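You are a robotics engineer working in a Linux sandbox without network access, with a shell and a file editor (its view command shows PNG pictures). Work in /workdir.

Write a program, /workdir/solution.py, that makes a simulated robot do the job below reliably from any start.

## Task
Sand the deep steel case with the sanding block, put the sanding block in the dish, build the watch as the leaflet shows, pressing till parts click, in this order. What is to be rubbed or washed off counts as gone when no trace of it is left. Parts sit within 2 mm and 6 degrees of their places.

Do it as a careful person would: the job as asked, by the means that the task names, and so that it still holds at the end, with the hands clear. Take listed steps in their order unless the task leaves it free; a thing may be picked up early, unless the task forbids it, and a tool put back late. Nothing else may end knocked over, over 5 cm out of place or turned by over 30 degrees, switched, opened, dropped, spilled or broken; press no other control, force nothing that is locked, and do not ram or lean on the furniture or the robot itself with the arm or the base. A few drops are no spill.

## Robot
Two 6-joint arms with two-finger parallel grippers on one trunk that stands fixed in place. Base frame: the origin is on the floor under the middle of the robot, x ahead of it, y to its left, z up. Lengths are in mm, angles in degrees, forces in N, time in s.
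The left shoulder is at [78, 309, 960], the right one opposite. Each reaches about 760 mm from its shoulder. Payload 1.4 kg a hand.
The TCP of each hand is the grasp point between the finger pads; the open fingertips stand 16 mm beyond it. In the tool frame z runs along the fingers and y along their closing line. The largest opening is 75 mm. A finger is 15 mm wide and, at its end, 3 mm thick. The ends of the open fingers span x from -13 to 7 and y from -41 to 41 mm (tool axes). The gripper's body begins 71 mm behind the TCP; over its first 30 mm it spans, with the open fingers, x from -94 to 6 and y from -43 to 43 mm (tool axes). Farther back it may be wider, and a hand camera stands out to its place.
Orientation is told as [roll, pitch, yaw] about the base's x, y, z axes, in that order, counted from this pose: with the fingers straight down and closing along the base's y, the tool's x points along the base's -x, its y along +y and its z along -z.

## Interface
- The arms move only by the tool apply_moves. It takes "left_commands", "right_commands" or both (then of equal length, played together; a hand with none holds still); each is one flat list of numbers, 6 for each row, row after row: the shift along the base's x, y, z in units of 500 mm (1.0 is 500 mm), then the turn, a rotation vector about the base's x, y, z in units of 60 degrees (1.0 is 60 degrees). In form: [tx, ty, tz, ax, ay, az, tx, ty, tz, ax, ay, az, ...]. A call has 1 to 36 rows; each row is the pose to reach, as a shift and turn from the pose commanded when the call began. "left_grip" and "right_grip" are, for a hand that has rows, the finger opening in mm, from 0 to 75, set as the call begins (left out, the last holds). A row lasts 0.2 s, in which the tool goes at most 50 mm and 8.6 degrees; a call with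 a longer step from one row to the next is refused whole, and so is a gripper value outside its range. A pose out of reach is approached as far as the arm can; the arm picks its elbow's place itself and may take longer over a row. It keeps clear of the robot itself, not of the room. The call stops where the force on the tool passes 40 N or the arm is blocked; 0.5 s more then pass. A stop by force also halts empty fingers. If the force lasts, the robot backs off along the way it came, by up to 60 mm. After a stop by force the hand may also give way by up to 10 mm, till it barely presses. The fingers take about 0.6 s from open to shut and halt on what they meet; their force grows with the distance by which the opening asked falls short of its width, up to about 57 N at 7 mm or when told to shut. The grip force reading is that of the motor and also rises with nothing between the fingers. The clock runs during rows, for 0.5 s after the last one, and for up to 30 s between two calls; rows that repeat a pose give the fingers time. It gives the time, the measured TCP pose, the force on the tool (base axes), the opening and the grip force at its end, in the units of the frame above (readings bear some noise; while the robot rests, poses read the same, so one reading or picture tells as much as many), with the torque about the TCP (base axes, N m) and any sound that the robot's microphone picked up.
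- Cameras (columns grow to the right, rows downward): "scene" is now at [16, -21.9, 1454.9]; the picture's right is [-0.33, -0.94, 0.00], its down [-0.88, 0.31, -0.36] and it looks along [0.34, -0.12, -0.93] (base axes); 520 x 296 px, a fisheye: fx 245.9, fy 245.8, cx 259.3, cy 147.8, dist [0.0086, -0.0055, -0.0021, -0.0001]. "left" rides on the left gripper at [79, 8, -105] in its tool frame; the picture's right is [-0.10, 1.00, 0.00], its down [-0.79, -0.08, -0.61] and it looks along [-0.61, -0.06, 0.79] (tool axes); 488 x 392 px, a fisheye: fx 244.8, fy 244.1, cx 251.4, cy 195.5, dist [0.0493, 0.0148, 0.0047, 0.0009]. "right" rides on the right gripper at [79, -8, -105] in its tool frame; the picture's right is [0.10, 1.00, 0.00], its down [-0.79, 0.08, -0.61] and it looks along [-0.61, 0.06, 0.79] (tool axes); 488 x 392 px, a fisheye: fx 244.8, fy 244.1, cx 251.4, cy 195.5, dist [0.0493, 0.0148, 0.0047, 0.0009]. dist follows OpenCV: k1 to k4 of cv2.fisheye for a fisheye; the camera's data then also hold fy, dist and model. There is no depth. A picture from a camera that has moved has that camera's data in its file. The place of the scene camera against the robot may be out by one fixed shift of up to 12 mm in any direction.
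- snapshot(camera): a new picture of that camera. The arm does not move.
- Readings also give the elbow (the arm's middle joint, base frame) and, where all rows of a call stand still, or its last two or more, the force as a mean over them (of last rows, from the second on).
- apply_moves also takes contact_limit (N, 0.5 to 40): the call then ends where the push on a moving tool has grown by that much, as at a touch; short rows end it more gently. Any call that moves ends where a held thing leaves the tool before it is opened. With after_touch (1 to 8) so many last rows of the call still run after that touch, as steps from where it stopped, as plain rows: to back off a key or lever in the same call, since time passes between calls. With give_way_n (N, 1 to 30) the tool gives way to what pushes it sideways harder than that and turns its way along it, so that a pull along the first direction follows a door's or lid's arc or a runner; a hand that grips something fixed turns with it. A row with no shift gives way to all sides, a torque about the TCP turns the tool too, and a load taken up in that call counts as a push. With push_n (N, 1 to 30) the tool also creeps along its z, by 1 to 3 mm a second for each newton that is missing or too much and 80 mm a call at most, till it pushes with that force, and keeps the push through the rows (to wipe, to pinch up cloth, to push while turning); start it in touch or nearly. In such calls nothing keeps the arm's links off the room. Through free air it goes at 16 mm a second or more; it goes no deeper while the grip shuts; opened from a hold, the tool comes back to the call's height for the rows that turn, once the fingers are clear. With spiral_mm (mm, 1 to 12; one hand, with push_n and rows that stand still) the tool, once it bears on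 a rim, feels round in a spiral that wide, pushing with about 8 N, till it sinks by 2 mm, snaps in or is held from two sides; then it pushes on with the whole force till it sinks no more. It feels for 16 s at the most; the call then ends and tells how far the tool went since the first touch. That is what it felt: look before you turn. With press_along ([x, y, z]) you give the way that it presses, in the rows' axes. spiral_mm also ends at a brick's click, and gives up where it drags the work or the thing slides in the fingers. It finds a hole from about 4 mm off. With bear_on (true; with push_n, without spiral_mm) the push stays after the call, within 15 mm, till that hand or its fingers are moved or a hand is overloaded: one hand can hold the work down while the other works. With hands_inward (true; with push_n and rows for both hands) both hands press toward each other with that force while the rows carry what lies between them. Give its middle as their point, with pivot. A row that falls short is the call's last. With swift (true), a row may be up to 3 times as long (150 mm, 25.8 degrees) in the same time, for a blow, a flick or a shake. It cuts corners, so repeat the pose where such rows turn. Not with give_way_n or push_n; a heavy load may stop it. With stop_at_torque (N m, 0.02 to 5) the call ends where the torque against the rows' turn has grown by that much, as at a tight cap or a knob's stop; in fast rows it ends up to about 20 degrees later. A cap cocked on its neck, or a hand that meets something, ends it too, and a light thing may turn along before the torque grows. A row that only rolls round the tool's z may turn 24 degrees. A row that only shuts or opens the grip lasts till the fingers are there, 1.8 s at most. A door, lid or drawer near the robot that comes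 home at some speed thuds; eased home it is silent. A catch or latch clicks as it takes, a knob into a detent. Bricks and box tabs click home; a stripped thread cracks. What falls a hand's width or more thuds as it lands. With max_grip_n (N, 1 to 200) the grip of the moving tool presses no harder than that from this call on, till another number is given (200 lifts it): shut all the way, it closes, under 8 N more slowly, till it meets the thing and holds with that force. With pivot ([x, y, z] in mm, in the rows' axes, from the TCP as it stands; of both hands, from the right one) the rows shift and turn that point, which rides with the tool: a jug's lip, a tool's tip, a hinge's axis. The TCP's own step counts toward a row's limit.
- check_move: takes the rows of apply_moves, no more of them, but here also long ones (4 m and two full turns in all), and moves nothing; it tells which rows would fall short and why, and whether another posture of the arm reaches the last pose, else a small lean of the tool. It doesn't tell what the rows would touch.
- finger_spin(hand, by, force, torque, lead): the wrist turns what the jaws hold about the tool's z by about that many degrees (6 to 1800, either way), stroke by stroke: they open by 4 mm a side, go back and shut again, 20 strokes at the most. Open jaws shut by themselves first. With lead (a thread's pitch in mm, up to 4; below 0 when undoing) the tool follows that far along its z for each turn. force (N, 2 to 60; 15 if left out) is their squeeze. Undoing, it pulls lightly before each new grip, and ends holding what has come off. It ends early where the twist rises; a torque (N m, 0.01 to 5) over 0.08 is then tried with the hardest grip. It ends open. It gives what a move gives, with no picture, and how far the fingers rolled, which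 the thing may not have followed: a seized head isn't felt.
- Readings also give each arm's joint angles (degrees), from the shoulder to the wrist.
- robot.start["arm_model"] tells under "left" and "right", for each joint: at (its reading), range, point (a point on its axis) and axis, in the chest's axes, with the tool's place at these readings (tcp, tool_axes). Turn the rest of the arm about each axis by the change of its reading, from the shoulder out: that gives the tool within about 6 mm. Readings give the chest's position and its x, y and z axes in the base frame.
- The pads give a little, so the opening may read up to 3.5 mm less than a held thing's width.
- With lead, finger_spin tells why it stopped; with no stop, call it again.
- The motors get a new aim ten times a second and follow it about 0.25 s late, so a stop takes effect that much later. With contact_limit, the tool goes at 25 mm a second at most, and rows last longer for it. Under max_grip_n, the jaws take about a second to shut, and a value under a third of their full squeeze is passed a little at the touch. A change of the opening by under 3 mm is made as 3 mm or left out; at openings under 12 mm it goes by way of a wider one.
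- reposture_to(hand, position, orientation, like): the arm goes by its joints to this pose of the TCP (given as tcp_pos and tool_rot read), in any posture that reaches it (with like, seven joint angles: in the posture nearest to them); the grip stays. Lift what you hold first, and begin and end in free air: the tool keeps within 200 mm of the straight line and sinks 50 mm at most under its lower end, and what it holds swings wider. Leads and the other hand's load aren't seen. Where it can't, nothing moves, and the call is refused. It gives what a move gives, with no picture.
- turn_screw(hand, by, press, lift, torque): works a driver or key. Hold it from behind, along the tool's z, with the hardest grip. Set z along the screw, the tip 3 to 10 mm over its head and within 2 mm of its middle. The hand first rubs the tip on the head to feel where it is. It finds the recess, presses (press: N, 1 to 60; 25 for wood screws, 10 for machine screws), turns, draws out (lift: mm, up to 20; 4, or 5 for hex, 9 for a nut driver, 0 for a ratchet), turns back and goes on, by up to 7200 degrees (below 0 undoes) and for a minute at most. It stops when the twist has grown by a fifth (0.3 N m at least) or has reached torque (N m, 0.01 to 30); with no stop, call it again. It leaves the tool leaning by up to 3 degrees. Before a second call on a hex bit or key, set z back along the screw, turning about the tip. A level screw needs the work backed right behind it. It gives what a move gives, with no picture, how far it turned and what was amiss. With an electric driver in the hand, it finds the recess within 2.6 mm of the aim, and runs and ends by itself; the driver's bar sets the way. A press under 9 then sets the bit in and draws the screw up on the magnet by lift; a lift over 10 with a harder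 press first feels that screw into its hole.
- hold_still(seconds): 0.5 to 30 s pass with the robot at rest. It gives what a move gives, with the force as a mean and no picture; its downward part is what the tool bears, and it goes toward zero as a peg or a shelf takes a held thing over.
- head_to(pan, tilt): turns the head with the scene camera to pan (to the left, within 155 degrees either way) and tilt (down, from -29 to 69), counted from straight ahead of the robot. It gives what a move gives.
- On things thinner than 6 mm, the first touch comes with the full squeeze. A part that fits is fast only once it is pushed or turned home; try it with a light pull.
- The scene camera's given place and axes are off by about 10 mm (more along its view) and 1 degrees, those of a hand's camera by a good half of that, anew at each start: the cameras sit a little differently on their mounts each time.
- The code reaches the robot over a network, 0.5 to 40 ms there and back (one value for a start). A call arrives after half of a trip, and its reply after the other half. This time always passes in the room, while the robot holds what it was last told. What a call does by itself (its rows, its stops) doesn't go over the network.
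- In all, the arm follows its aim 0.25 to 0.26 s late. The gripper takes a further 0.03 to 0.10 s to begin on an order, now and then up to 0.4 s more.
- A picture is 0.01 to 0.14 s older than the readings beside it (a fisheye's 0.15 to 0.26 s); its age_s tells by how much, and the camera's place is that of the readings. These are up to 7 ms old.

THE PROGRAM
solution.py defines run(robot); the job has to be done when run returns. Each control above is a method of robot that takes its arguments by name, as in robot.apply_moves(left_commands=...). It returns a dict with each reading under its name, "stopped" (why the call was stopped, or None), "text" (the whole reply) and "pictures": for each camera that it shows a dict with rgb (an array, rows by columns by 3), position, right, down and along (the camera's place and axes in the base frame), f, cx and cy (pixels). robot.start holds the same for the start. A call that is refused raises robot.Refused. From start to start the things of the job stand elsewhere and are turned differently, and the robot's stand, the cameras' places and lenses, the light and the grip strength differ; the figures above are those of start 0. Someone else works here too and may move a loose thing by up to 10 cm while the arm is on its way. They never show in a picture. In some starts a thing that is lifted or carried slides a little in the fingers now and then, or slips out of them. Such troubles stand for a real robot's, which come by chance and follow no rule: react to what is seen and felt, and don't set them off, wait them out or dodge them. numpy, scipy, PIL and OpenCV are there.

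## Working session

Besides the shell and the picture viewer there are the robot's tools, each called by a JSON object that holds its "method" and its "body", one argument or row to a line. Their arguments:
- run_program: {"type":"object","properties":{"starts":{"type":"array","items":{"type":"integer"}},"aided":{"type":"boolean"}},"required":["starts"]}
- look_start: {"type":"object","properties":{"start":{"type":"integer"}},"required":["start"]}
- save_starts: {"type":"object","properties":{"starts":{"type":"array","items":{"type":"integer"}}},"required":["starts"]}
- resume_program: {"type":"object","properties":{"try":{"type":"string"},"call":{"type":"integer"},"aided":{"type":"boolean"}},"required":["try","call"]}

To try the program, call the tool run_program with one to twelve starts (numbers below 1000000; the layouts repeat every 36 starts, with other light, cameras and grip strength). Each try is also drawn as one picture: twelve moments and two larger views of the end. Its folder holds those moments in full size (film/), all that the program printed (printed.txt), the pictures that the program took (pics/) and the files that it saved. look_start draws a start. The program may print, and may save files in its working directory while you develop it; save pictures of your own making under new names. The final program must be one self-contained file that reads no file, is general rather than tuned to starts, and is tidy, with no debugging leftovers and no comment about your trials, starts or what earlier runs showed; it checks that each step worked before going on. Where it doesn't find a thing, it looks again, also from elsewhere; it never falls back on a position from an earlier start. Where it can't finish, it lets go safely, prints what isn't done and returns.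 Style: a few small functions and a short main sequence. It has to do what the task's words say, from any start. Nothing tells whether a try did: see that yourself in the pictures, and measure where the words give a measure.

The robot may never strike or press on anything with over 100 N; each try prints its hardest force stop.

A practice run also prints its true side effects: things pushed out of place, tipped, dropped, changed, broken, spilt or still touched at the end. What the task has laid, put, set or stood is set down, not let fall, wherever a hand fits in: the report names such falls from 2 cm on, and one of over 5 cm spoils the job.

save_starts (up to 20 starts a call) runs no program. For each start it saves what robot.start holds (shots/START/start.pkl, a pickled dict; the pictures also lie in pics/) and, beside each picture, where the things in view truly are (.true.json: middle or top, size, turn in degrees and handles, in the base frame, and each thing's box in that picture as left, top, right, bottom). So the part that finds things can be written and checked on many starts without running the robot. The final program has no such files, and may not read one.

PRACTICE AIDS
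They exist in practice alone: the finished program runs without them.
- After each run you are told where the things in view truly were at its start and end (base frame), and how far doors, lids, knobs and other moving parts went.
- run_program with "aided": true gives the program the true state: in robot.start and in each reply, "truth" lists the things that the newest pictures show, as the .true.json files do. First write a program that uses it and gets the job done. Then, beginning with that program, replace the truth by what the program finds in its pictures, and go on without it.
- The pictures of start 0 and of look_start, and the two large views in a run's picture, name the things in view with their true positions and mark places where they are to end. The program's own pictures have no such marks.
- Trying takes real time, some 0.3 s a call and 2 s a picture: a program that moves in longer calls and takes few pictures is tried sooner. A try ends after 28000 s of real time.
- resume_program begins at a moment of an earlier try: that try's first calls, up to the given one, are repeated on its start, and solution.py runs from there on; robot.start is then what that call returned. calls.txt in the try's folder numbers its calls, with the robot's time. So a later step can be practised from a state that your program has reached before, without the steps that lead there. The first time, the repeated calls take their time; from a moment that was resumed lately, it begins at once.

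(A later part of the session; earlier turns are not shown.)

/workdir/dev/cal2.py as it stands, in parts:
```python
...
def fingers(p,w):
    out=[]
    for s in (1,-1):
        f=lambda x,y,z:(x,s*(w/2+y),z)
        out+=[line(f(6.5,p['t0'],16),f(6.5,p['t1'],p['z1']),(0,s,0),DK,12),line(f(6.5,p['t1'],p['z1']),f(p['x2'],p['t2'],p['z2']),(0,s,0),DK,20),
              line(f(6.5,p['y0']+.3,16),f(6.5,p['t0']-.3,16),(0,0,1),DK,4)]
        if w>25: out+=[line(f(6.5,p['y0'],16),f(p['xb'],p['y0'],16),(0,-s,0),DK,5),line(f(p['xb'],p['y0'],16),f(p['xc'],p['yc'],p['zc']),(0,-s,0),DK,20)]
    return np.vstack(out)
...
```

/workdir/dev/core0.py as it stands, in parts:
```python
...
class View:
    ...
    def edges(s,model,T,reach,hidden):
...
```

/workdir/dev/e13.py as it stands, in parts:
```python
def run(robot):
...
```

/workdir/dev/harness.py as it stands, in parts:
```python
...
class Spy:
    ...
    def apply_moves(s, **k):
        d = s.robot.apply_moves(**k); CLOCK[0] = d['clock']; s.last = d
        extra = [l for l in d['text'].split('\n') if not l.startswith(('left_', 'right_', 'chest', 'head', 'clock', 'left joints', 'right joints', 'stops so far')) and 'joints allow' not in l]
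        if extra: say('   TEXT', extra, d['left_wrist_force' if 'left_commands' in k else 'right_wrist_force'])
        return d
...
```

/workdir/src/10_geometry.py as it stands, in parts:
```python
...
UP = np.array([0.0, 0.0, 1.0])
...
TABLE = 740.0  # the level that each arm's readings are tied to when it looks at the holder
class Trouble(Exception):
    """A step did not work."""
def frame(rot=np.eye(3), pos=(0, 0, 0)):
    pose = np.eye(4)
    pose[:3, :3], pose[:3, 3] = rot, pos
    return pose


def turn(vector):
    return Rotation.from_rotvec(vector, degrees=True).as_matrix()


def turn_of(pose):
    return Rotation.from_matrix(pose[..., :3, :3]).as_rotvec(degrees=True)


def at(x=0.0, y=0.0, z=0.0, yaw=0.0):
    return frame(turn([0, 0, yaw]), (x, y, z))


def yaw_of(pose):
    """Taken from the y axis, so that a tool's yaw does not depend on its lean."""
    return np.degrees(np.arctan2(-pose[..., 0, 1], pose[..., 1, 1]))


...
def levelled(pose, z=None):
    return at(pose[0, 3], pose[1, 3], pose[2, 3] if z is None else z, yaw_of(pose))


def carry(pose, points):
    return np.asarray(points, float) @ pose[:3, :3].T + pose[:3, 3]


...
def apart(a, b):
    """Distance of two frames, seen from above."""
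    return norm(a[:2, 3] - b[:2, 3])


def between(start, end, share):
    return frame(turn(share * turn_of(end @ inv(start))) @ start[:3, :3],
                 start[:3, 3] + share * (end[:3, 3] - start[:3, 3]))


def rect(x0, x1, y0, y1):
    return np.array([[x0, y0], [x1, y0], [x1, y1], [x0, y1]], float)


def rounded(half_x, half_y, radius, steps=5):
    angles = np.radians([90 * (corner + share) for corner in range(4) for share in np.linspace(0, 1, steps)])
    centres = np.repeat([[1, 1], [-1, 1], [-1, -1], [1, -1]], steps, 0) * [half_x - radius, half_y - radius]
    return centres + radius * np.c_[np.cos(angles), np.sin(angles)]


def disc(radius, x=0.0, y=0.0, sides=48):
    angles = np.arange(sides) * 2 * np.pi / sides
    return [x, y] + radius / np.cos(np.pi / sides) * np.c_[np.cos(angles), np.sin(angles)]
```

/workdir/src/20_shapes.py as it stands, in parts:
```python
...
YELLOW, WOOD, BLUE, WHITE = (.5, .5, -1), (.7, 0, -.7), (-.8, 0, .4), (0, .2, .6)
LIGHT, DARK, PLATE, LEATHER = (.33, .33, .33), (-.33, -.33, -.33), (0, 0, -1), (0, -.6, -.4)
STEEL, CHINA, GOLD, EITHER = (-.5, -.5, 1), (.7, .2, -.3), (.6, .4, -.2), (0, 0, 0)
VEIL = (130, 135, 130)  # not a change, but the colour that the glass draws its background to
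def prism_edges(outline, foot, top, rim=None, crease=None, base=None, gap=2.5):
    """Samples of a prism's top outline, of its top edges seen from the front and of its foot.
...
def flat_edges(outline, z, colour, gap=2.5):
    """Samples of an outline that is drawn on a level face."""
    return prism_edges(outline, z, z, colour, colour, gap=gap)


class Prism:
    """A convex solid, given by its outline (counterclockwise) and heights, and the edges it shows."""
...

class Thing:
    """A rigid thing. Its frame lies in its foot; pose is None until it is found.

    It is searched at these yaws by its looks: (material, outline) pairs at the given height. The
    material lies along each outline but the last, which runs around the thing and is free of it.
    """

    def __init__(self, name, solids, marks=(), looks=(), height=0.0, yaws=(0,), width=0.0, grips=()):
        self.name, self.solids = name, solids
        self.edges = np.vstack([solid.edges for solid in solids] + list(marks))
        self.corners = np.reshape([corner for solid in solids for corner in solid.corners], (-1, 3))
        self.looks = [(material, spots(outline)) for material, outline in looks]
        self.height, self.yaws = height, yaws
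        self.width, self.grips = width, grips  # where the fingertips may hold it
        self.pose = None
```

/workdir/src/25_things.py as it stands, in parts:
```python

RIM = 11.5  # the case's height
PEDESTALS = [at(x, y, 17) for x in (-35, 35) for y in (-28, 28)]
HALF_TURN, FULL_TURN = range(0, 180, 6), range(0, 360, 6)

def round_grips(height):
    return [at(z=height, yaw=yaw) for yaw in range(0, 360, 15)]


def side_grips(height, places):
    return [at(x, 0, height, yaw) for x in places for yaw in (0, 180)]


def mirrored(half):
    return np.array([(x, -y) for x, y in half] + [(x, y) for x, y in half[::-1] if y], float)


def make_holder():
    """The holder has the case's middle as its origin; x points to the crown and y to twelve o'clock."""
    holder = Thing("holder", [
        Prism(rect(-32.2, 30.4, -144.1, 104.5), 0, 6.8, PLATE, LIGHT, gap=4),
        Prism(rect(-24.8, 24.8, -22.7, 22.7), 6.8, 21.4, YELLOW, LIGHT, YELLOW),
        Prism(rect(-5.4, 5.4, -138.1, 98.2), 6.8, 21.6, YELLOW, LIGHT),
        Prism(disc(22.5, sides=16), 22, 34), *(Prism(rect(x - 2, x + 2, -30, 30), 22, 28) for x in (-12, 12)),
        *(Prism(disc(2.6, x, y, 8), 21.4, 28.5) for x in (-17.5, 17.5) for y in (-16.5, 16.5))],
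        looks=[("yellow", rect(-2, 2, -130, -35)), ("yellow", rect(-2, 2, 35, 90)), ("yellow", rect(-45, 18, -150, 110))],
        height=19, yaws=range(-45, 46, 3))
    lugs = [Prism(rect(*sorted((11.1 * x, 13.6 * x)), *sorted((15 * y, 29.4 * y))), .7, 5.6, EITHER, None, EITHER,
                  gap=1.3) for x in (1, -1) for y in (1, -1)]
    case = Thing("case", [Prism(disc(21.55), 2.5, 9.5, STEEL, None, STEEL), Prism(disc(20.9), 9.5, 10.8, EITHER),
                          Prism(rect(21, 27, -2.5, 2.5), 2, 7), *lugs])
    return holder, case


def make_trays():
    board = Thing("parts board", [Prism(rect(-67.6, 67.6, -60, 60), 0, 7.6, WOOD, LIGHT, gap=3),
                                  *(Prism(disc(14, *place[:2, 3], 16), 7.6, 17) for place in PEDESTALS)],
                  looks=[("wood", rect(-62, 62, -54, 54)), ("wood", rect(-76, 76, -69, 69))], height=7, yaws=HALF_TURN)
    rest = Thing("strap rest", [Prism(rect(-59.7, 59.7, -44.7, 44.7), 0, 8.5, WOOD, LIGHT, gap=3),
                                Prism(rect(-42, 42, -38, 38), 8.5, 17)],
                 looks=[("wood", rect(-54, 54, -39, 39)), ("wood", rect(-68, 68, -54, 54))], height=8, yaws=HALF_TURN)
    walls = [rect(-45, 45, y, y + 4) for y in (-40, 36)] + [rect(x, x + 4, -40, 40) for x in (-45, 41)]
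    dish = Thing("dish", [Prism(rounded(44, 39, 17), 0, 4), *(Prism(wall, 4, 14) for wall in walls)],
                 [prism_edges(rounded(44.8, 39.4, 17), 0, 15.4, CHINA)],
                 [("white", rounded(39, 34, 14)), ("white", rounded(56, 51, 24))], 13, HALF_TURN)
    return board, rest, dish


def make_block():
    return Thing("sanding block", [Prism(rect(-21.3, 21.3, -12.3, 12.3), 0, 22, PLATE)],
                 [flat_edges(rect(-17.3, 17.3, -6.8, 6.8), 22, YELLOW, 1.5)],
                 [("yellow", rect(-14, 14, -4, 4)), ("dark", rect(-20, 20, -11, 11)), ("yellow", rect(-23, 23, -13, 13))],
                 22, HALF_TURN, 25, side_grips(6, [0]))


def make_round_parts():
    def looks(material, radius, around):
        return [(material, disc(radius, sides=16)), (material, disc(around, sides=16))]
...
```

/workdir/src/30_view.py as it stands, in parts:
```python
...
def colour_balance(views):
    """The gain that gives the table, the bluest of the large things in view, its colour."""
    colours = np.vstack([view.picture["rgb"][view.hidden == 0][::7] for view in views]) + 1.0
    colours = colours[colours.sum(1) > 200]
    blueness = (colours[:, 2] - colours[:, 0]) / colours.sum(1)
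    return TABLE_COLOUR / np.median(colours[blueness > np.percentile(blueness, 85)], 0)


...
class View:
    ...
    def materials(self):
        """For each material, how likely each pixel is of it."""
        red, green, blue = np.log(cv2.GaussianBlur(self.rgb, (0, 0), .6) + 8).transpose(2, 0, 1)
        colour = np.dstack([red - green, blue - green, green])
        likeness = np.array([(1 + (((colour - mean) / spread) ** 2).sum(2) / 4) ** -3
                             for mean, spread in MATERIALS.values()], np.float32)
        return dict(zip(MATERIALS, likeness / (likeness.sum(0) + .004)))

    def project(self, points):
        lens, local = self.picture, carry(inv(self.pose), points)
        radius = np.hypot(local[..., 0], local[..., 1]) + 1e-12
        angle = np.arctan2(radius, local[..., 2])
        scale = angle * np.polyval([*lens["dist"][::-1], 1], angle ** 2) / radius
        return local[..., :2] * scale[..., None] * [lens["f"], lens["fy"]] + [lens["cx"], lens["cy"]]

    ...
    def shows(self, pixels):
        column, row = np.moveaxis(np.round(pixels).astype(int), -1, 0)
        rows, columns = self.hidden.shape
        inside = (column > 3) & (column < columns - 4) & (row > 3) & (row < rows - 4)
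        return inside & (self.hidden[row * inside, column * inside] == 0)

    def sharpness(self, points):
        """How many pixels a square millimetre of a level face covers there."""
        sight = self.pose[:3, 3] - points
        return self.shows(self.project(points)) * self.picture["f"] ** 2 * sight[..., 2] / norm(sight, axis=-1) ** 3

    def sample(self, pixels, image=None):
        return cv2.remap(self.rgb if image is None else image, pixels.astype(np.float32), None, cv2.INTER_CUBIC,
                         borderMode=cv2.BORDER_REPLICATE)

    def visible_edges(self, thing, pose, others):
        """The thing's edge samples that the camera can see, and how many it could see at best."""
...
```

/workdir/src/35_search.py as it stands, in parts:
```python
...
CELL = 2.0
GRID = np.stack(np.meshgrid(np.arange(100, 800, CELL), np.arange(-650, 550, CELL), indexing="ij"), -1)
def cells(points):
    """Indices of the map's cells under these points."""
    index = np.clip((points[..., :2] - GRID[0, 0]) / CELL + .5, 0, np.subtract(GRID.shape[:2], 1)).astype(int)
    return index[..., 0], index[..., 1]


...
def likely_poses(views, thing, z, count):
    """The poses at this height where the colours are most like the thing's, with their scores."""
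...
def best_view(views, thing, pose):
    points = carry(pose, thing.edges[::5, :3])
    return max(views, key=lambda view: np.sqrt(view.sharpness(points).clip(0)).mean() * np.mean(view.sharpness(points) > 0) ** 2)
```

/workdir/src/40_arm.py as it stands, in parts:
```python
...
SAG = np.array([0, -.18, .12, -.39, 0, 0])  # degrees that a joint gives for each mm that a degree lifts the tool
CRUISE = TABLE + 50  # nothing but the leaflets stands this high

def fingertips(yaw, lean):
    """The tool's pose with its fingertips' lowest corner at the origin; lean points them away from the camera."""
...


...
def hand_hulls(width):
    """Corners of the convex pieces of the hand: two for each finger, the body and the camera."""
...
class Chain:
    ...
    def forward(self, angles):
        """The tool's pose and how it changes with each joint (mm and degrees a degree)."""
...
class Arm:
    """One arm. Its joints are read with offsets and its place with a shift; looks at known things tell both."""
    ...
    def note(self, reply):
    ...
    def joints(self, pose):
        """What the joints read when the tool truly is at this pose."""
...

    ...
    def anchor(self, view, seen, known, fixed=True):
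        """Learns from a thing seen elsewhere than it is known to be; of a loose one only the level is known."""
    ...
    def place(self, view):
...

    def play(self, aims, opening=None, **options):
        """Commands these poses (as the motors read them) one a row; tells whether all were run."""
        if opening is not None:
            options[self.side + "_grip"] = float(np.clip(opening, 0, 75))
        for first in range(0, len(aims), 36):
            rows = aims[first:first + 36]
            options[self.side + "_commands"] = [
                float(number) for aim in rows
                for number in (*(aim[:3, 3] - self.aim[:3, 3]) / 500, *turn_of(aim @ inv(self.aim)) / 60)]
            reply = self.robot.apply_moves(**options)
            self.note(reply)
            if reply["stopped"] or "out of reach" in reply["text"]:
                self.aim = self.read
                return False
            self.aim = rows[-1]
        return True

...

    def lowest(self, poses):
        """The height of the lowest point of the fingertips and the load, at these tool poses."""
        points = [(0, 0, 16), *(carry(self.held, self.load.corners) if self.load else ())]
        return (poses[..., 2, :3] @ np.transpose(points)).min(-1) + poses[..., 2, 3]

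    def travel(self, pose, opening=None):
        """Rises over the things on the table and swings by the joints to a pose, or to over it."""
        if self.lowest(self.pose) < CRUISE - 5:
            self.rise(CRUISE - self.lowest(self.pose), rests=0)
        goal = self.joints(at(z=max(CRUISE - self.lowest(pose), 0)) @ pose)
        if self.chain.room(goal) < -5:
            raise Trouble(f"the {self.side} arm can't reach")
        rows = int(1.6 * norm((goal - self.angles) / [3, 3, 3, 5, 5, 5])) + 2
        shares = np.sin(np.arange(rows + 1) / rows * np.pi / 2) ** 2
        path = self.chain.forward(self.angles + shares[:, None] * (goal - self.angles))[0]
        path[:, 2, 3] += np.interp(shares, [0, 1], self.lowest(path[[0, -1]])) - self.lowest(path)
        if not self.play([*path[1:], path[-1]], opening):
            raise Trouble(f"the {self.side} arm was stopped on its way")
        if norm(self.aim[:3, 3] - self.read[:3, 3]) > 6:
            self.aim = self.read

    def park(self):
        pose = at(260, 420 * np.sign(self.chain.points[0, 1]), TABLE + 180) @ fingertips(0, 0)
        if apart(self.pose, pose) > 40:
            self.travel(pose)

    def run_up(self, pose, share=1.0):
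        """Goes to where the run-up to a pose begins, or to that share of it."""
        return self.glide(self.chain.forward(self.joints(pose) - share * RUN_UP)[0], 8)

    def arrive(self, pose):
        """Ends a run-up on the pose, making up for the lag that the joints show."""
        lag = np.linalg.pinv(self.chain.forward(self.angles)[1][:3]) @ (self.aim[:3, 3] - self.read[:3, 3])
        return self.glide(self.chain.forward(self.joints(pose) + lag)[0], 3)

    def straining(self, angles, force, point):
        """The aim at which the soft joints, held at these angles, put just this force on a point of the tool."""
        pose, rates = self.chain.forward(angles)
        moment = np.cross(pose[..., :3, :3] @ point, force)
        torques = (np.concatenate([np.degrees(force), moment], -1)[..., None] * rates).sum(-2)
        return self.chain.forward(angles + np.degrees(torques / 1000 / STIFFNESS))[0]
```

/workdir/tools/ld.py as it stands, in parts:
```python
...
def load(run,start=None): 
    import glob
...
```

```bash
cd /workdir; cp -r src dev/src_old1
python3 - <<'E'
import re
p='/workdir/src/20_shapes.py'; s=open(p).read()
s=s[:s.index('class Thing:')]+'''class Thing:
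    """A rigid thing. Its frame lies in its foot; pose is None until it is found.

    It is searched at these yaws by its looks: (material, outline) pairs at the given height. The
    material lies along each outline but the last, which runs around the thing and is free of it.
    """

    def __init__(self, name, solids, marks=(), looks=(), height=0.0, yaws=(0,), levels=(0,), pitches=(0,)):
        self.name, self.solids = name, solids
        self.edges = np.vstack([solid.edges for solid in solids] + list(marks))
        self.corners = np.reshape([corner for solid in solids for corner in solid.corners], (-1, 3))
        self.looks = [(material, spots(outline)) for material, outline in looks]
        self.height, self.yaws, self.levels, self.pitches = height, yaws, levels, pitches
        self.pose = None

    @property
    def middle(self):
        return carry(self.pose, (self.corners.min(0) + self.corners.max(0)) / 2)


class Part(Thing):
    """A thing to be gripped, with this width and force, at one of its grips (frames for the fingertips).

    The fingers may sink so far below a grip. A part of the watch is let go at its seat on the case.
    """

    def __init__(self, *shape, width, grips, force=15, sink=0.0, seat=None, **search):
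        super().__init__(*shape, **search)
        self.width, self.grips, self.force, self.sink, self.seat = width, grips, force, sink, seat
'''
open(p,'w').write(s)

p='/workdir/src/25_things.py'; s=open(p).read()
s=s[:s.index('def make_holder')]+'''def make_holder():
    """The holder has the case's middle as its origin; x points to the crown and y to twelve o'clock."""
    return Thing("holder", [
        Prism(rect(-32.2, 30.4, -144.1, 104.5), 0, 6.8, PLATE, LIGHT, gap=4),
        Prism(rect(-24.8, 24.8, -22.7, 22.7), 6.8, 21.4, YELLOW, LIGHT, YELLOW),
        Prism(rect(-5.4, 5.4, -138.1, 98.2), 6.8, 21.6, YELLOW, LIGHT),
        *(Prism(disc(2.6, x, y, 8), 21.4, 28.5) for x in (-17.5, 17.5) for y in (-16.5, 16.5))],
        looks=[("yellow", rect(-2, 2, -130, -35)), ("yellow", rect(-2, 2, 35, 90)), ("yellow", rect(-45, 18, -150, 110))],
        height=19, yaws=range(-45, 46, 3))


def make_case():
    ring = disc(1, sides=12)
    wall = [Prism(np.array([18.4 * a, 20.8 * a, 20.8 * b, 18.4 * b]), 0, RIM) for a, b in zip(ring, np.roll(ring, -1, 0))]
    lugs = [rect(*sorted((10.9 * x, 13.6 * x)), *sorted((17 * y, 29.6 * y))) for x in (1, -1) for y in (1, -1)]
    return Thing("case", [Prism(disc(19, sides=12), 0, 2.6), *wall, Prism(rect(21, 26.5, -2.5, 2.5), 2, 7),
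                          *(Prism(lug, 1, 5.4) for lug in lugs)],
                 [prism_edges(disc(21.4), 2.4, 9.3, None, None, STEEL), *(flat_edges(lug, 5.4, LUG, 1.3) for lug in lugs)])


def make_trays():
    board = Thing("parts board", [Prism(rect(-67.6, 67.6, -60, 60), 0, 7.6, WOOD, LIGHT, gap=3),
                                  *(Prism(disc(14, *place[:2, 3], 16), 7.6, 17) for place in PEDESTALS)],
                  looks=[("wood", rect(-62, 62, -54, 54)), ("wood", rect(-76, 76, -69, 69))], height=7, yaws=HALF_TURN)
    rest = Thing("strap rest", [Prism(rect(-59.7, 59.7, -44.7, 44.7), 0, 8.5, WOOD, LIGHT, gap=3),
                                Prism(rect(-42, 42, -38, 38), 8.5, 17)],
                 looks=[("wood", rect(-54, 54, -39, 39)), ("wood", rect(-68, 68, -54, 54))], height=8, yaws=HALF_TURN)
    walls = [rect(-45, 45, y, y + 4) for y in (-40, 36)] + [rect(x, x + 4, -40, 40) for x in (-45, 41)]
    dish = Thing("dish", [Prism(rounded(44, 39, 17), 0, DISH_FLOOR), *(Prism(wall, DISH_FLOOR, 14) for wall in walls)],
                 [prism_edges(rounded(44.8, 39.4, 17), 0, 15.4, CHINA)],
                 [("white", rounded(39, 34, 14)), ("white", rounded(56, 51, 24))], 13, HALF_TURN)
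    return board, rest, dish


def make_block():
    return Part("sanding block", [Prism(rect(-21.3, 21.3, -12.3, 12.3), 0, 22, PLATE)],
                [flat_edges(rect(-17.3, 17.3, -6.8, 6.8), 22, YELLOW, 1.5)],
                [("yellow", rect(-14, 14, -4, 4)), ("dark", rect(-20, 20, -11, 11)), ("yellow", rect(-23, 23, -13, 13))],
                22, HALF_TURN, width=24.5, grips=side_grips(6, [0]), force=200)


def make_round_parts():
    def part(name, solids, marks, material, radius, height, width, grip, seat):
        looks = [(material, disc(radius, sides=16)), (material, disc(radius + 7.5, sides=16))]
        return Part(name, solids, marks, looks, height, range(0, 360, 90), (0, 17), width=width,
                    grips=[at(z=grip, yaw=yaw) for yaw in range(0, 360, 15)], seat=at(z=seat))

    return (part("movement ring", [Prism(disc(18.7), 0, 4.1, WHITE, WHITE)], [flat_edges(disc(14.35)[::-1], 4.1, WHITE)],
                 "white", 16.5, 4, 36.5, .8, RIM + 1),
            part("dial", [Prism(disc(18.05), 5.2, 6.35, BLUE, BLUE), Prism(disc(13, sides=16), 0, 5.2)], [],
                 "blue", 16, 6, 36, 2.8, RIM - 1.3),
            part("glass", [Prism(disc(20.35), 1.4, 3.7, VEIL, None, VEIL)], [], "glass", 17, 3, 39, .8, RIM),
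            part("bezel", [Prism(disc(22.7), 0, 6.3, EITHER)], [flat_edges(disc(18.75)[::-1], 6.8, GOLD)],
                 "wood", 20.5, 6, 45.5, 2.2, RIM - .5))


def make_straps():
    """A strap has the end that goes between the lugs as its origin, and x along it."""
    def strap(name, half, length, marks, places, side):
        looks = [("leather", rect(20, 50, -4, 4)), ("leather", rect(3, length - 3, -5, 5)),
                 ("leather", rect(-7, length + 9, -16, 16))]
        return Part(name, [Prism(mirrored(half), 0, 3.6, LEATHER, None, LEATHER, gap=2)], marks, looks, 3, FULL_TURN,
                    (0, 17), (0, -16, 16), width=19, grips=side_grips(1.5, places), force=12, sink=4,
                    seat=at(0, 22.8 * side, 0, 90 * side))

    buckle = [prism_edges(rect(69, 85, -11.5, 11.5), 0, 2.6, EITHER, gap=1.5),
              *(flat_edges(rect(71, 83.3, y, y + 9)[::-1], 2.6, EITHER, 1.5) for y in (-9.8, .8))]
    tail = [(0, 10), (100.5, 9.3), (106.5, 7.7), (111.5, 4.5), (113.5, 0)]
    return (strap("buckle strap", [(0, 10), (70, 9)], 70, buckle, [27, 37, 46], 1),
            strap("tail strap", tail, 110, [], [35, 50, 65, 80], -1))
'''
s=s.replace('''def round_grips(height):
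    return [at(z=height, yaw=yaw) for yaw in range(0, 360, 15)]


''','').replace("RIM = 11.5  # the case's height\n","CASE_FOOT, RIM = 21.7, 11.3  # how high the holder bears the case, and the case's own height\nDISH_FLOOR = 4\n")
open(p,'w').write(s)

p='/workdir/src/20_shapes.py'; s=open(p).read()
s=s.replace("STEEL, CHINA, GOLD, EITHER = (-.5, -.5, 1), (.7, .2, -.3), (.6, .4, -.2), (0, 0, 0)","STEEL, LUG, CHINA, GOLD, EITHER = (-.5, -.5, 1), (-.3, -.3, 1), (.7, .2, -.3), (.6, .4, -.2), (0, 0, 0)")
open(p,'w').write(s)

p='/workdir/src/40_arm.py'; s=open(p).read()
s=re.sub(r"RUN_UP = .*\n","",s)
s=s.replace("CRUISE = TABLE + 50","CRUISE = TABLE + 46")
a=s.index("    def play("); b=s.index("    def lowest(")
s=s[:a]+'''    def play(self, aims, step=45, opening=None, **options):
        """Commands these poses (as the motors read them) at up to step mm a row; tells whether all were run."""
        if opening is not None:
            options[self.side + "_grip"] = float(np.clip(opening, 0, 75))
        path = []
        for start, end in zip([self.aim, *aims], aims):
            count = int(max(norm(end[:3, 3] - start[:3, 3]) / step, norm(turn_of(end @ inv(start))) / 8)) + 1
            path += [between(start, end, (k + 1) / count) for k in range(count)]
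        for first in range(0, len(path), 36):
            rows = path[first:first + 36]
            options[self.side + "_commands"] = [
                float(number) for aim in rows
                for number in (*(aim[:3, 3] - self.aim[:3, 3]) / 500, *turn_of(aim @ inv(self.aim)) / 60)]
            reply = self.robot.apply_moves(**options)
            self.note(reply)
            stopped = reply["stopped"] or "out of reach" in reply["text"]
            self.aim = self.read if stopped else rows[-1]
            if self.load and self.width < self.load.width - 6:
                lost, self.load = self.load, None
                lost.pose = levelled(self.pose @ self.held, TABLE)
                raise Trouble(f"the {lost.name} slipped out")
            if stopped:
                return False
        return True

    def rise(self, by, step=12):
        return self.play([at(z=by) @ self.aim] * 2, step)

    def grip(self, opening, rows=4, **options):
        return self.play([self.aim] * rows, opening=opening, **options)

'''+s[b:]
a=s.index("    def travel("); b=s.index("    def straining(")
s=s[:a]+'''    def travel(self, pose, opening=None):
        """Rises over the things on the table and swings by the joints to a pose, or to over it."""
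        if self.lowest(self.pose) < CRUISE - 5:
            self.rise(CRUISE - self.lowest(self.pose))
        goal = self.joints(at(z=max(CRUISE - self.lowest(pose), 0)) @ pose)
        if self.chain.room(goal) < -8:
            raise Trouble(f"the {self.side} arm can't reach")
        rows = int(1.6 * norm((goal - self.angles) / [3, 3, 3, 5, 5, 5])) + 2
        shares = np.sin(np.arange(rows + 1) / rows * np.pi / 2) ** 2
        path = self.chain.forward(self.angles + shares[:, None] * (goal - self.angles))[0]
        path[:, 2, 3] += np.interp(shares, [0, 1], self.lowest(path[[0, -1]])) - self.lowest(path)
        if not self.play([*path[1:], path[-1]], opening=opening):
            raise Trouble(f"the {self.side} arm was stopped on its way")
        if norm(self.aim[:3, 3] - self.read[:3, 3]) > 7:
            self.aim = self.read

    def park(self):
        pose = at(260, 420 * np.sign(self.chain.points[0, 1]), TABLE + 180) @ fingertips(0, 0)
        if apart(self.pose, pose) > 40:
            self.travel(pose)

    def arrive(self, pose):
        """Comes down on a pose with all joints moving, and makes up for the lag that they show on the way."""
        angles = self.joints(pose)
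        starts = self.joints(np.array([frame(turn([*tilt, 0]) @ pose[:3, :3], pose[:3, 3] + 19 * UP)
                                       for tilt in disc(4, sides=12)]))
        best = np.argmax(np.minimum(abs(starts - angles).min(1), self.chain.room(starts) + 3))
        start, end = self.chain.forward(np.array([starts[best], angles]))[0]
        self.play([start, start, *[between(start, end, .6)] * 2], 8)
        lag = frame((self.aim @ inv(self.read))[:3, :3] @ end[:3, :3], end[:3, 3] + self.aim[:3, 3] - self.read[:3, 3])
        self.play([lag] * 2, 3)

'''+s[b:]
open(p,'w').write(s)

p='/workdir/src/35_search.py'; s=open(p).read()
s+='''

def likeness(view, thing, pose):
    """How well the colours at this pose agree with the thing's looks."""
    shares = []
    for material, points in thing.looks[:-1]:
        pixels = view.project(carry(pose, np.c_[points, np.full(len(points), thing.height)]))
        shown = view.shows(pixels)
        shares.append(view.sample(pixels[None], view.materials[material])[0, shown].sum() / max(shown.sum(), 3))
    return np.prod(np.clip(shares, 0, 1)) ** (1 / len(shares))


def turned_to_twelve(view, pose):
    """The dial's pose with y toward twelve o'clock, from its hands at ten past ten and its ring of numerals."""
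    def brightness(marks):
        radius, angle, z = np.transpose(marks)
        angles = np.radians(yaws[:, None] + angle)
        pixels = view.project(carry(pose, np.dstack([radius * np.cos(angles), radius * np.sin(angles), z + 0 * angles])))
        shown = view.shows(pixels)
        return (view.sample(pixels)[..., 0] * shown).sum(1) / np.maximum(shown.sum(1), 1)

    yaws = np.arange(0, 360, .5)
    hands = brightness([(radius, angle, 7) for radius in range(3, 10) for angle in (32, 146)])
    numerals = brightness([(radius, angle, 6.35) for radius in (11.7, 12.7, 13.7) for angle in range(0, 360, 30)])
    return pose @ at(yaw=yaws[np.argmax(gaussian_filter1d(hands + 3 * numerals, 4, mode="wrap"))])


def turned_to_lugs(view, case, pose):
    """The case's pose turned to where its lugs show best; this needs a view along them."""
    def contrast(yaw):
        outside, inside = (view.sample(view.project(carry(pose @ at(yaw=yaw), lugs[:, :3] + side * lugs[:, 12:15]))[None])[0]
                           for side in (.6, -.6))
        change = ((inside - outside) * LUG).sum(1)
        return (change / np.sqrt(abs(change) + 4)).sum()

    lugs = view.visible_edges(case, pose, ())[0]
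    lugs = lugs[norm(lugs[:, :2], axis=1) > 23] * np.r_[np.ones(14), 0, np.ones(3)]
    if len(lugs) < 10:
        return pose
    yaws = np.arange(-12, 12.1, .5)
    return pose @ at(yaw=yaws[np.argmax(gaussian_filter1d([contrast(yaw) for yaw in yaws], 2))])
'''
open(p,'w').write(s)
E
cat > src/50_bench.py <<'E'


# ------------------------------------------------------------------ what lies where

FOUND = .4  # the score from which a thing counts as seen


class Bench:
    """The arms, the things and the bare places of the table."""

    def __init__(self, robot):
        self.arms = [Arm(robot, side) for side in ("left", "right")]
        self.holder, self.case, self.block = make_holder(), make_case(), make_block()
        self.board, self.rest, self.dish = make_trays()
        self.ring, self.dial, self.glass, self.bezel = self.round_parts = make_round_parts()
        self.buckle, self.tail = make_straps()
        self.loose = [self.board, self.rest, self.dish, self.block, self.tail, self.buckle, *self.round_parts]
        self.things = [self.holder, self.case, *self.loose]
        self.bare = np.zeros(GRID.shape[:2], np.uint8)

    def others(self, thing):
        return [other for other in self.things if other is not thing and other.pose is not None]

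    def look(self, arm):
        """Takes a picture, ties the arm to the holder if that shows, and notes where the table is bare."""
        view = arm.look()
        if not arm.tied:
            arm.balance = view.balance = colour_balance([view])
        self.tie(arm, view)
        if arm.load:
            arm.load.pose = arm.pose @ arm.held
        if arm.tied:
            points = np.dstack([GRID, np.full(GRID.shape[:2], TABLE)])
            bare = (view.sharpness(points) > .1) & (view.sample(view.project(points), view.materials["table"]) > .5)
            self.bare |= cv2.morphologyEx(bare.astype(np.uint8), cv2.MORPH_OPEN, np.ones((4, 4)))
        return view

    def tie(self, arm, view):
        """The holder is fixed, level and square to the table: it shows how the arm's readings are off."""
        holder = self.holder
        guesses = [holder.pose] if arm.tied else [pose for pose, _ in likely_poses([view], holder, TABLE, 4)]
        if arm.load:
            arm.load.pose = arm.pose @ arm.held
        seen, quality = max((view.fit(holder, guess, (10, 10, 10, 3, 3, 3), (14, 8, 5, 3, 2, 2), self.others(holder))
                             for guess in guesses), key=lambda fit: fit[1], default=(None, 0))
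        if quality < .62 or view.shows(view.project(carry(seen, holder.edges[:, :3]))).mean() < .55:
            return
        if holder.pose is None:
            holder.pose = at(*seen[:2, 3], TABLE, 15 * round(yaw_of(seen) / 15))
            self.case.pose = holder.pose @ at(z=CASE_FOOT)
        arm.anchor(view, seen, holder.pose)
        arm.tied = True

    def supports(self, thing):
        """Places of known level that a round part may lie on."""
        if thing not in self.round_parts:
            return []
        pedestals = [] if self.board.pose is None else [self.board.pose @ place for place in PEDESTALS]
        return pedestals + [self.case.pose @ thing.seat]

    def fit(self, view, thing, guess, reaches=(8, 5, 3, 2, 2)):
        """A loose thing's score and pose in this view."""
        spread = (6, 6, 6, 6, 12, 5) if len(thing.pitches) > 1 else (6, 6, 4, 1.5, 1.5, 5)
        for support in self.supports(thing):
            if apart(support, guess) < 12:
                guess, spread = support @ levelled(inv(support) @ guess, 0), (4, 4, .3, .2, .2, .01)
        pose, quality = view.fit(thing, guess, spread, reaches, self.others(thing))
        if thing is self.dial:
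            pose = turned_to_twelve(view, pose)
        middle = carry(pose, thing.corners.mean(0))
        if any(other.looks[0][0] == thing.looks[0][0] and norm((other.middle - middle)[:2]) < 25
               for other in self.others(thing) if other.looks):
            return 0.0, pose
        return quality * np.sqrt(likeness(view, thing, pose)), pose

    def detect(self, views, thing, anywhere=True):
        """Looks for a thing in these views, near its last place or anywhere; tells whether it shows."""
        guesses = [] if thing.pose is None else [thing.pose]
        if anywhere:
            poses = [pose for level in thing.levels for pose, _ in likely_poses(views, thing, TABLE + level, 4)]
            middle = at(*thing.corners.mean(0))
            guesses += [pose @ middle @ frame(turn([0, pitch, 0])) @ inv(middle) for pose in poses for pitch in thing.pitches]
            guesses += self.supports(thing)
        score, pose = max((self.fit(best_view(views, thing, guess), thing, guess) for guess in guesses),
                          key=lambda fit: fit[0], default=(0, None))
        if score > FOUND:
            thing.pose = pose
        return score > FOUND

    def refresh(self, view, thing):
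        """Sets the poses of a thing and its neighbours anew from a close view; tells whether the thing shows."""
        def neighbours(things):
            for other in things:
                if other is not thing and other.pose is not None and norm(other.middle - thing.middle) < 120:
                    self.detect([view], other, anywhere=False)

        neighbours(self.loose[:3])
        if not self.detect([view], thing):
            return False
        neighbours(self.loose[3:])
        return True

    def watch_load(self, view, arm):
        """Measures how the thing sits in the fingers."""
        thing = arm.load
        others = [other for other in self.others(thing) if other.pose[2, 3] > thing.pose[2, 3]]
        pose, quality = view.fit(thing, thing.pose, (2.5, 2.5, 1.2, 2.5, 2.5, 2), (8, 5, 3, 2, 2), others)
        if quality > .3:
            thing.pose = turned_to_twelve(view, pose) if thing is self.dial else pose
            arm.held = inv(arm.pose) @ thing.pose

    def watch_case(self, view):
        """Measures how the case is turned in the holder, if the view is one along its lugs."""
        x, y = carry(inv(self.holder.pose), view.pose[:3, 3])[:2]
        if abs(y) > 1.7 * abs(x) and abs(y) > 55:
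            self.case.pose = turned_to_lugs(view, self.case, self.holder.pose @ at(z=CASE_FOOT))

    def heights(self, skip):
        """Two maps of heights over the table: of the known things, and of what else may stand there."""
        known, covered = np.zeros(self.bare.shape, np.float32), self.bare.copy()
        for thing in self.others(None):
            for solid in thing.solids:
                corners, mask = carry(thing.pose, solid.corners), np.zeros_like(self.bare)
                outline = np.round((corners[:, 1::-1] - GRID[0, 0, ::-1]) / CELL * 16).astype(np.int32)
                cv2.fillConvexPoly(mask, cv2.convexHull(outline), 1, shift=4)
                covered |= mask
                if thing is not skip:
                    known = np.maximum(known, mask * np.float32(corners[:, 2].max() - TABLE))
        depth = CELL * cv2.distanceTransform(1 - covered, cv2.DIST_L2, 5)
        behind = np.inf if self.holder.pose is None else self.holder.pose[0, 3] + 60
        return known, np.clip(2.3 * (depth - 3), 0, np.where(GRID[..., 0] > behind, 270, 26))
E
cat > src/60_plan.py <<'E'


# ------------------------------------------------------------------ planning

LEANS = (-15, -6, 2, 8, 14, 20, 25, 30, 35, 39)
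RELAY = 9  # what it costs to set a thing down and take it anew


def hand_points(width):
    """Points on the hand that meet the things on the table first."""
    hulls = hand_hulls(width)
    lower = [tips + share * (middles - tips) for hull in hulls[0:4:2] for tips, middles in [(hull[:4], hull[4:])]
             for share in (0, .1, .2, .35, .55, .8)]
    return np.vstack([*lower, *((points[:2] + points[2:]) / 2 for points in lower), *hulls[1:]])


def pose_costs(arm, poses, width, heights):
    """What speaks against each of these tool poses; infinite where it is out of reach or meets something."""
    flat = poses.reshape(-1, 4, 4)
    costs = np.full(len(flat), np.inf)
    room = arm.chain.room(arm.joints(flat))
    near = np.flatnonzero(room > 3)
    if len(near):
        room = np.minimum(room[near], 5 + arm.chain.room(arm.joints(at(z=35) @ flat[near])))
        points = (flat[near] @ np.c_[hand_points(width), np.ones(len(hand_points(width)))].T).transpose(0, 2, 1)
        known, unknown = heights
        hit, close, doubtful, tall = (
            (layer[cells(points)] + TABLE - points[..., 2]).max(1).clip(0) for layer in
            (known, cv2.dilate(known, np.ones((5, 5))), unknown, np.where(unknown > 26, unknown + 10, 0)))
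        lean = -np.degrees(np.arcsin(flat[near, 2, 0]))
        cost = ((lean - 8) / 12) ** 2 + 5 * np.clip(1 - room / 18, 0, 1) ** 2 + .2 * close + .6 * hit + .1 * doubtful
        costs[near] = np.where((room > 0) & (hit < 7) & (tall < 3), cost, np.inf)
    return costs.reshape(poses.shape[:-2])


def cheapest(bench, poses, width, extra=0.0, skip=None, arms=None):
    """The arm and the tool pose that serve best; an arm that is at work is liked better."""
    heights = bench.heights(skip)
    costs = np.array([pose_costs(arm, poses, width, heights) + extra + .7 * (arm is not bench.active)
                      for arm in arms or bench.arms])
    arm, index = np.unravel_index(costs.argmin(), costs.shape)
    if costs.min() == np.inf:
        raise Trouble("no arm gets there")
    return (arms or bench.arms)[arm], index


def free_spots(bench, thing, count=40):
    """Poses on the bare table before the holder where the thing has room."""
    clear = CELL * cv2.distanceTransform(bench.bare & (bench.heights(thing)[0] == 0), cv2.DIST_L2, 5)
    middle, outline = at(*-thing.corners.mean(0)[:2]), thing.looks[-1][1]
    outline = np.c_[np.vstack([outline, *(points for _, points in thing.looks)]), np.zeros(len(outline) + sum(len(p) for _, p in thing.looks))]
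    spots = []
    for x in range(-220, -50, 20):
        for y in range(-240, 241, 20):
            for yaw in range(0, 360, 30):
                pose = at(bench.holder.pose[0, 3] + x, y, TABLE, yaw) @ middle
                room = clear[cells(carry(pose, outline))].min()
                if room > 8:
                    spots.append((abs(y) + abs(pose[0, 3] - 350) - 6 * min(room, 25), yaw, pose))
    spots.sort(key=lambda spot: spot[0])
    return np.array([pose for yaw in range(0, 360, 30)
                     for pose in [pose for _, other, pose in spots if other == yaw][:40:13]]).reshape(-1, 4, 4)


def route(bench, thing, places, extra=0.0, then=None):
    """The arm, its hold (the tool's pose on the thing) and the index of the place to go for.

    Where no hold serves both ends, a free spot to change the hold at is given instead of the index.
    A hold that also serves for one of the places in then is liked better.
    """
    def costs(arm, poses, holds):
        return pose_costs(arm, poses[:, None] @ holds, thing.width + 9, heights)

    def best(goals, toll):
        choices = [(np.inf, None, None, None)]
        for arm, (holds, first) in starts.items():
            total = first + costs(arm, goals, holds) + np.reshape(toll, (-1, 1))
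            goal, hold = np.unravel_index(total.argmin(), total.shape)
            choices.append((total.min(), arm, holds[hold], goal))
        return min(choices, key=lambda choice: choice[0])

    heights = bench.heights(thing)
    every = np.array([grip @ fingertips(0, lean) for grip in thing.grips for lean in LEANS])
    starts = {arm: (inv(arm.held)[None], np.zeros(1)) for arm in bench.arms if arm.load is thing}
    for arm in [] if starts else bench.arms:
        first = costs(arm, thing.pose[None], every)[0] + .7 * (arm is not bench.active)
        first += .5 * (norm(turn_of(inv(arm.pose) @ thing.pose @ every), axis=1) > 4)
        if then is not None:
            first += np.minimum(costs(arm, then, every).min(0), RELAY)
        if first.min() < np.inf:
            keep = np.argsort(first)[:min(90, np.isfinite(first).sum())]
            starts[arm] = every[keep], first[keep]
    cost, arm, hold, index = best(places, extra)
    spots = free_spots(bench, thing) if cost > RELAY + 3 else []
    if len(spots):
        onward = np.min([(costs(arm, spots, every) + (costs(arm, places, every) + np.reshape(extra, (-1, 1))).min(0)).min(1)
                         for arm in bench.arms], 0)
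        relay = best(spots, onward + RELAY)
        if relay[0] < cost:
            return relay[1], relay[2], spots[relay[3]]
    if cost == np.inf:
        raise Trouble(f"no hold on the {thing.name} serves")
    return arm, hold, int(index)
E
```

```text
(no output)
```

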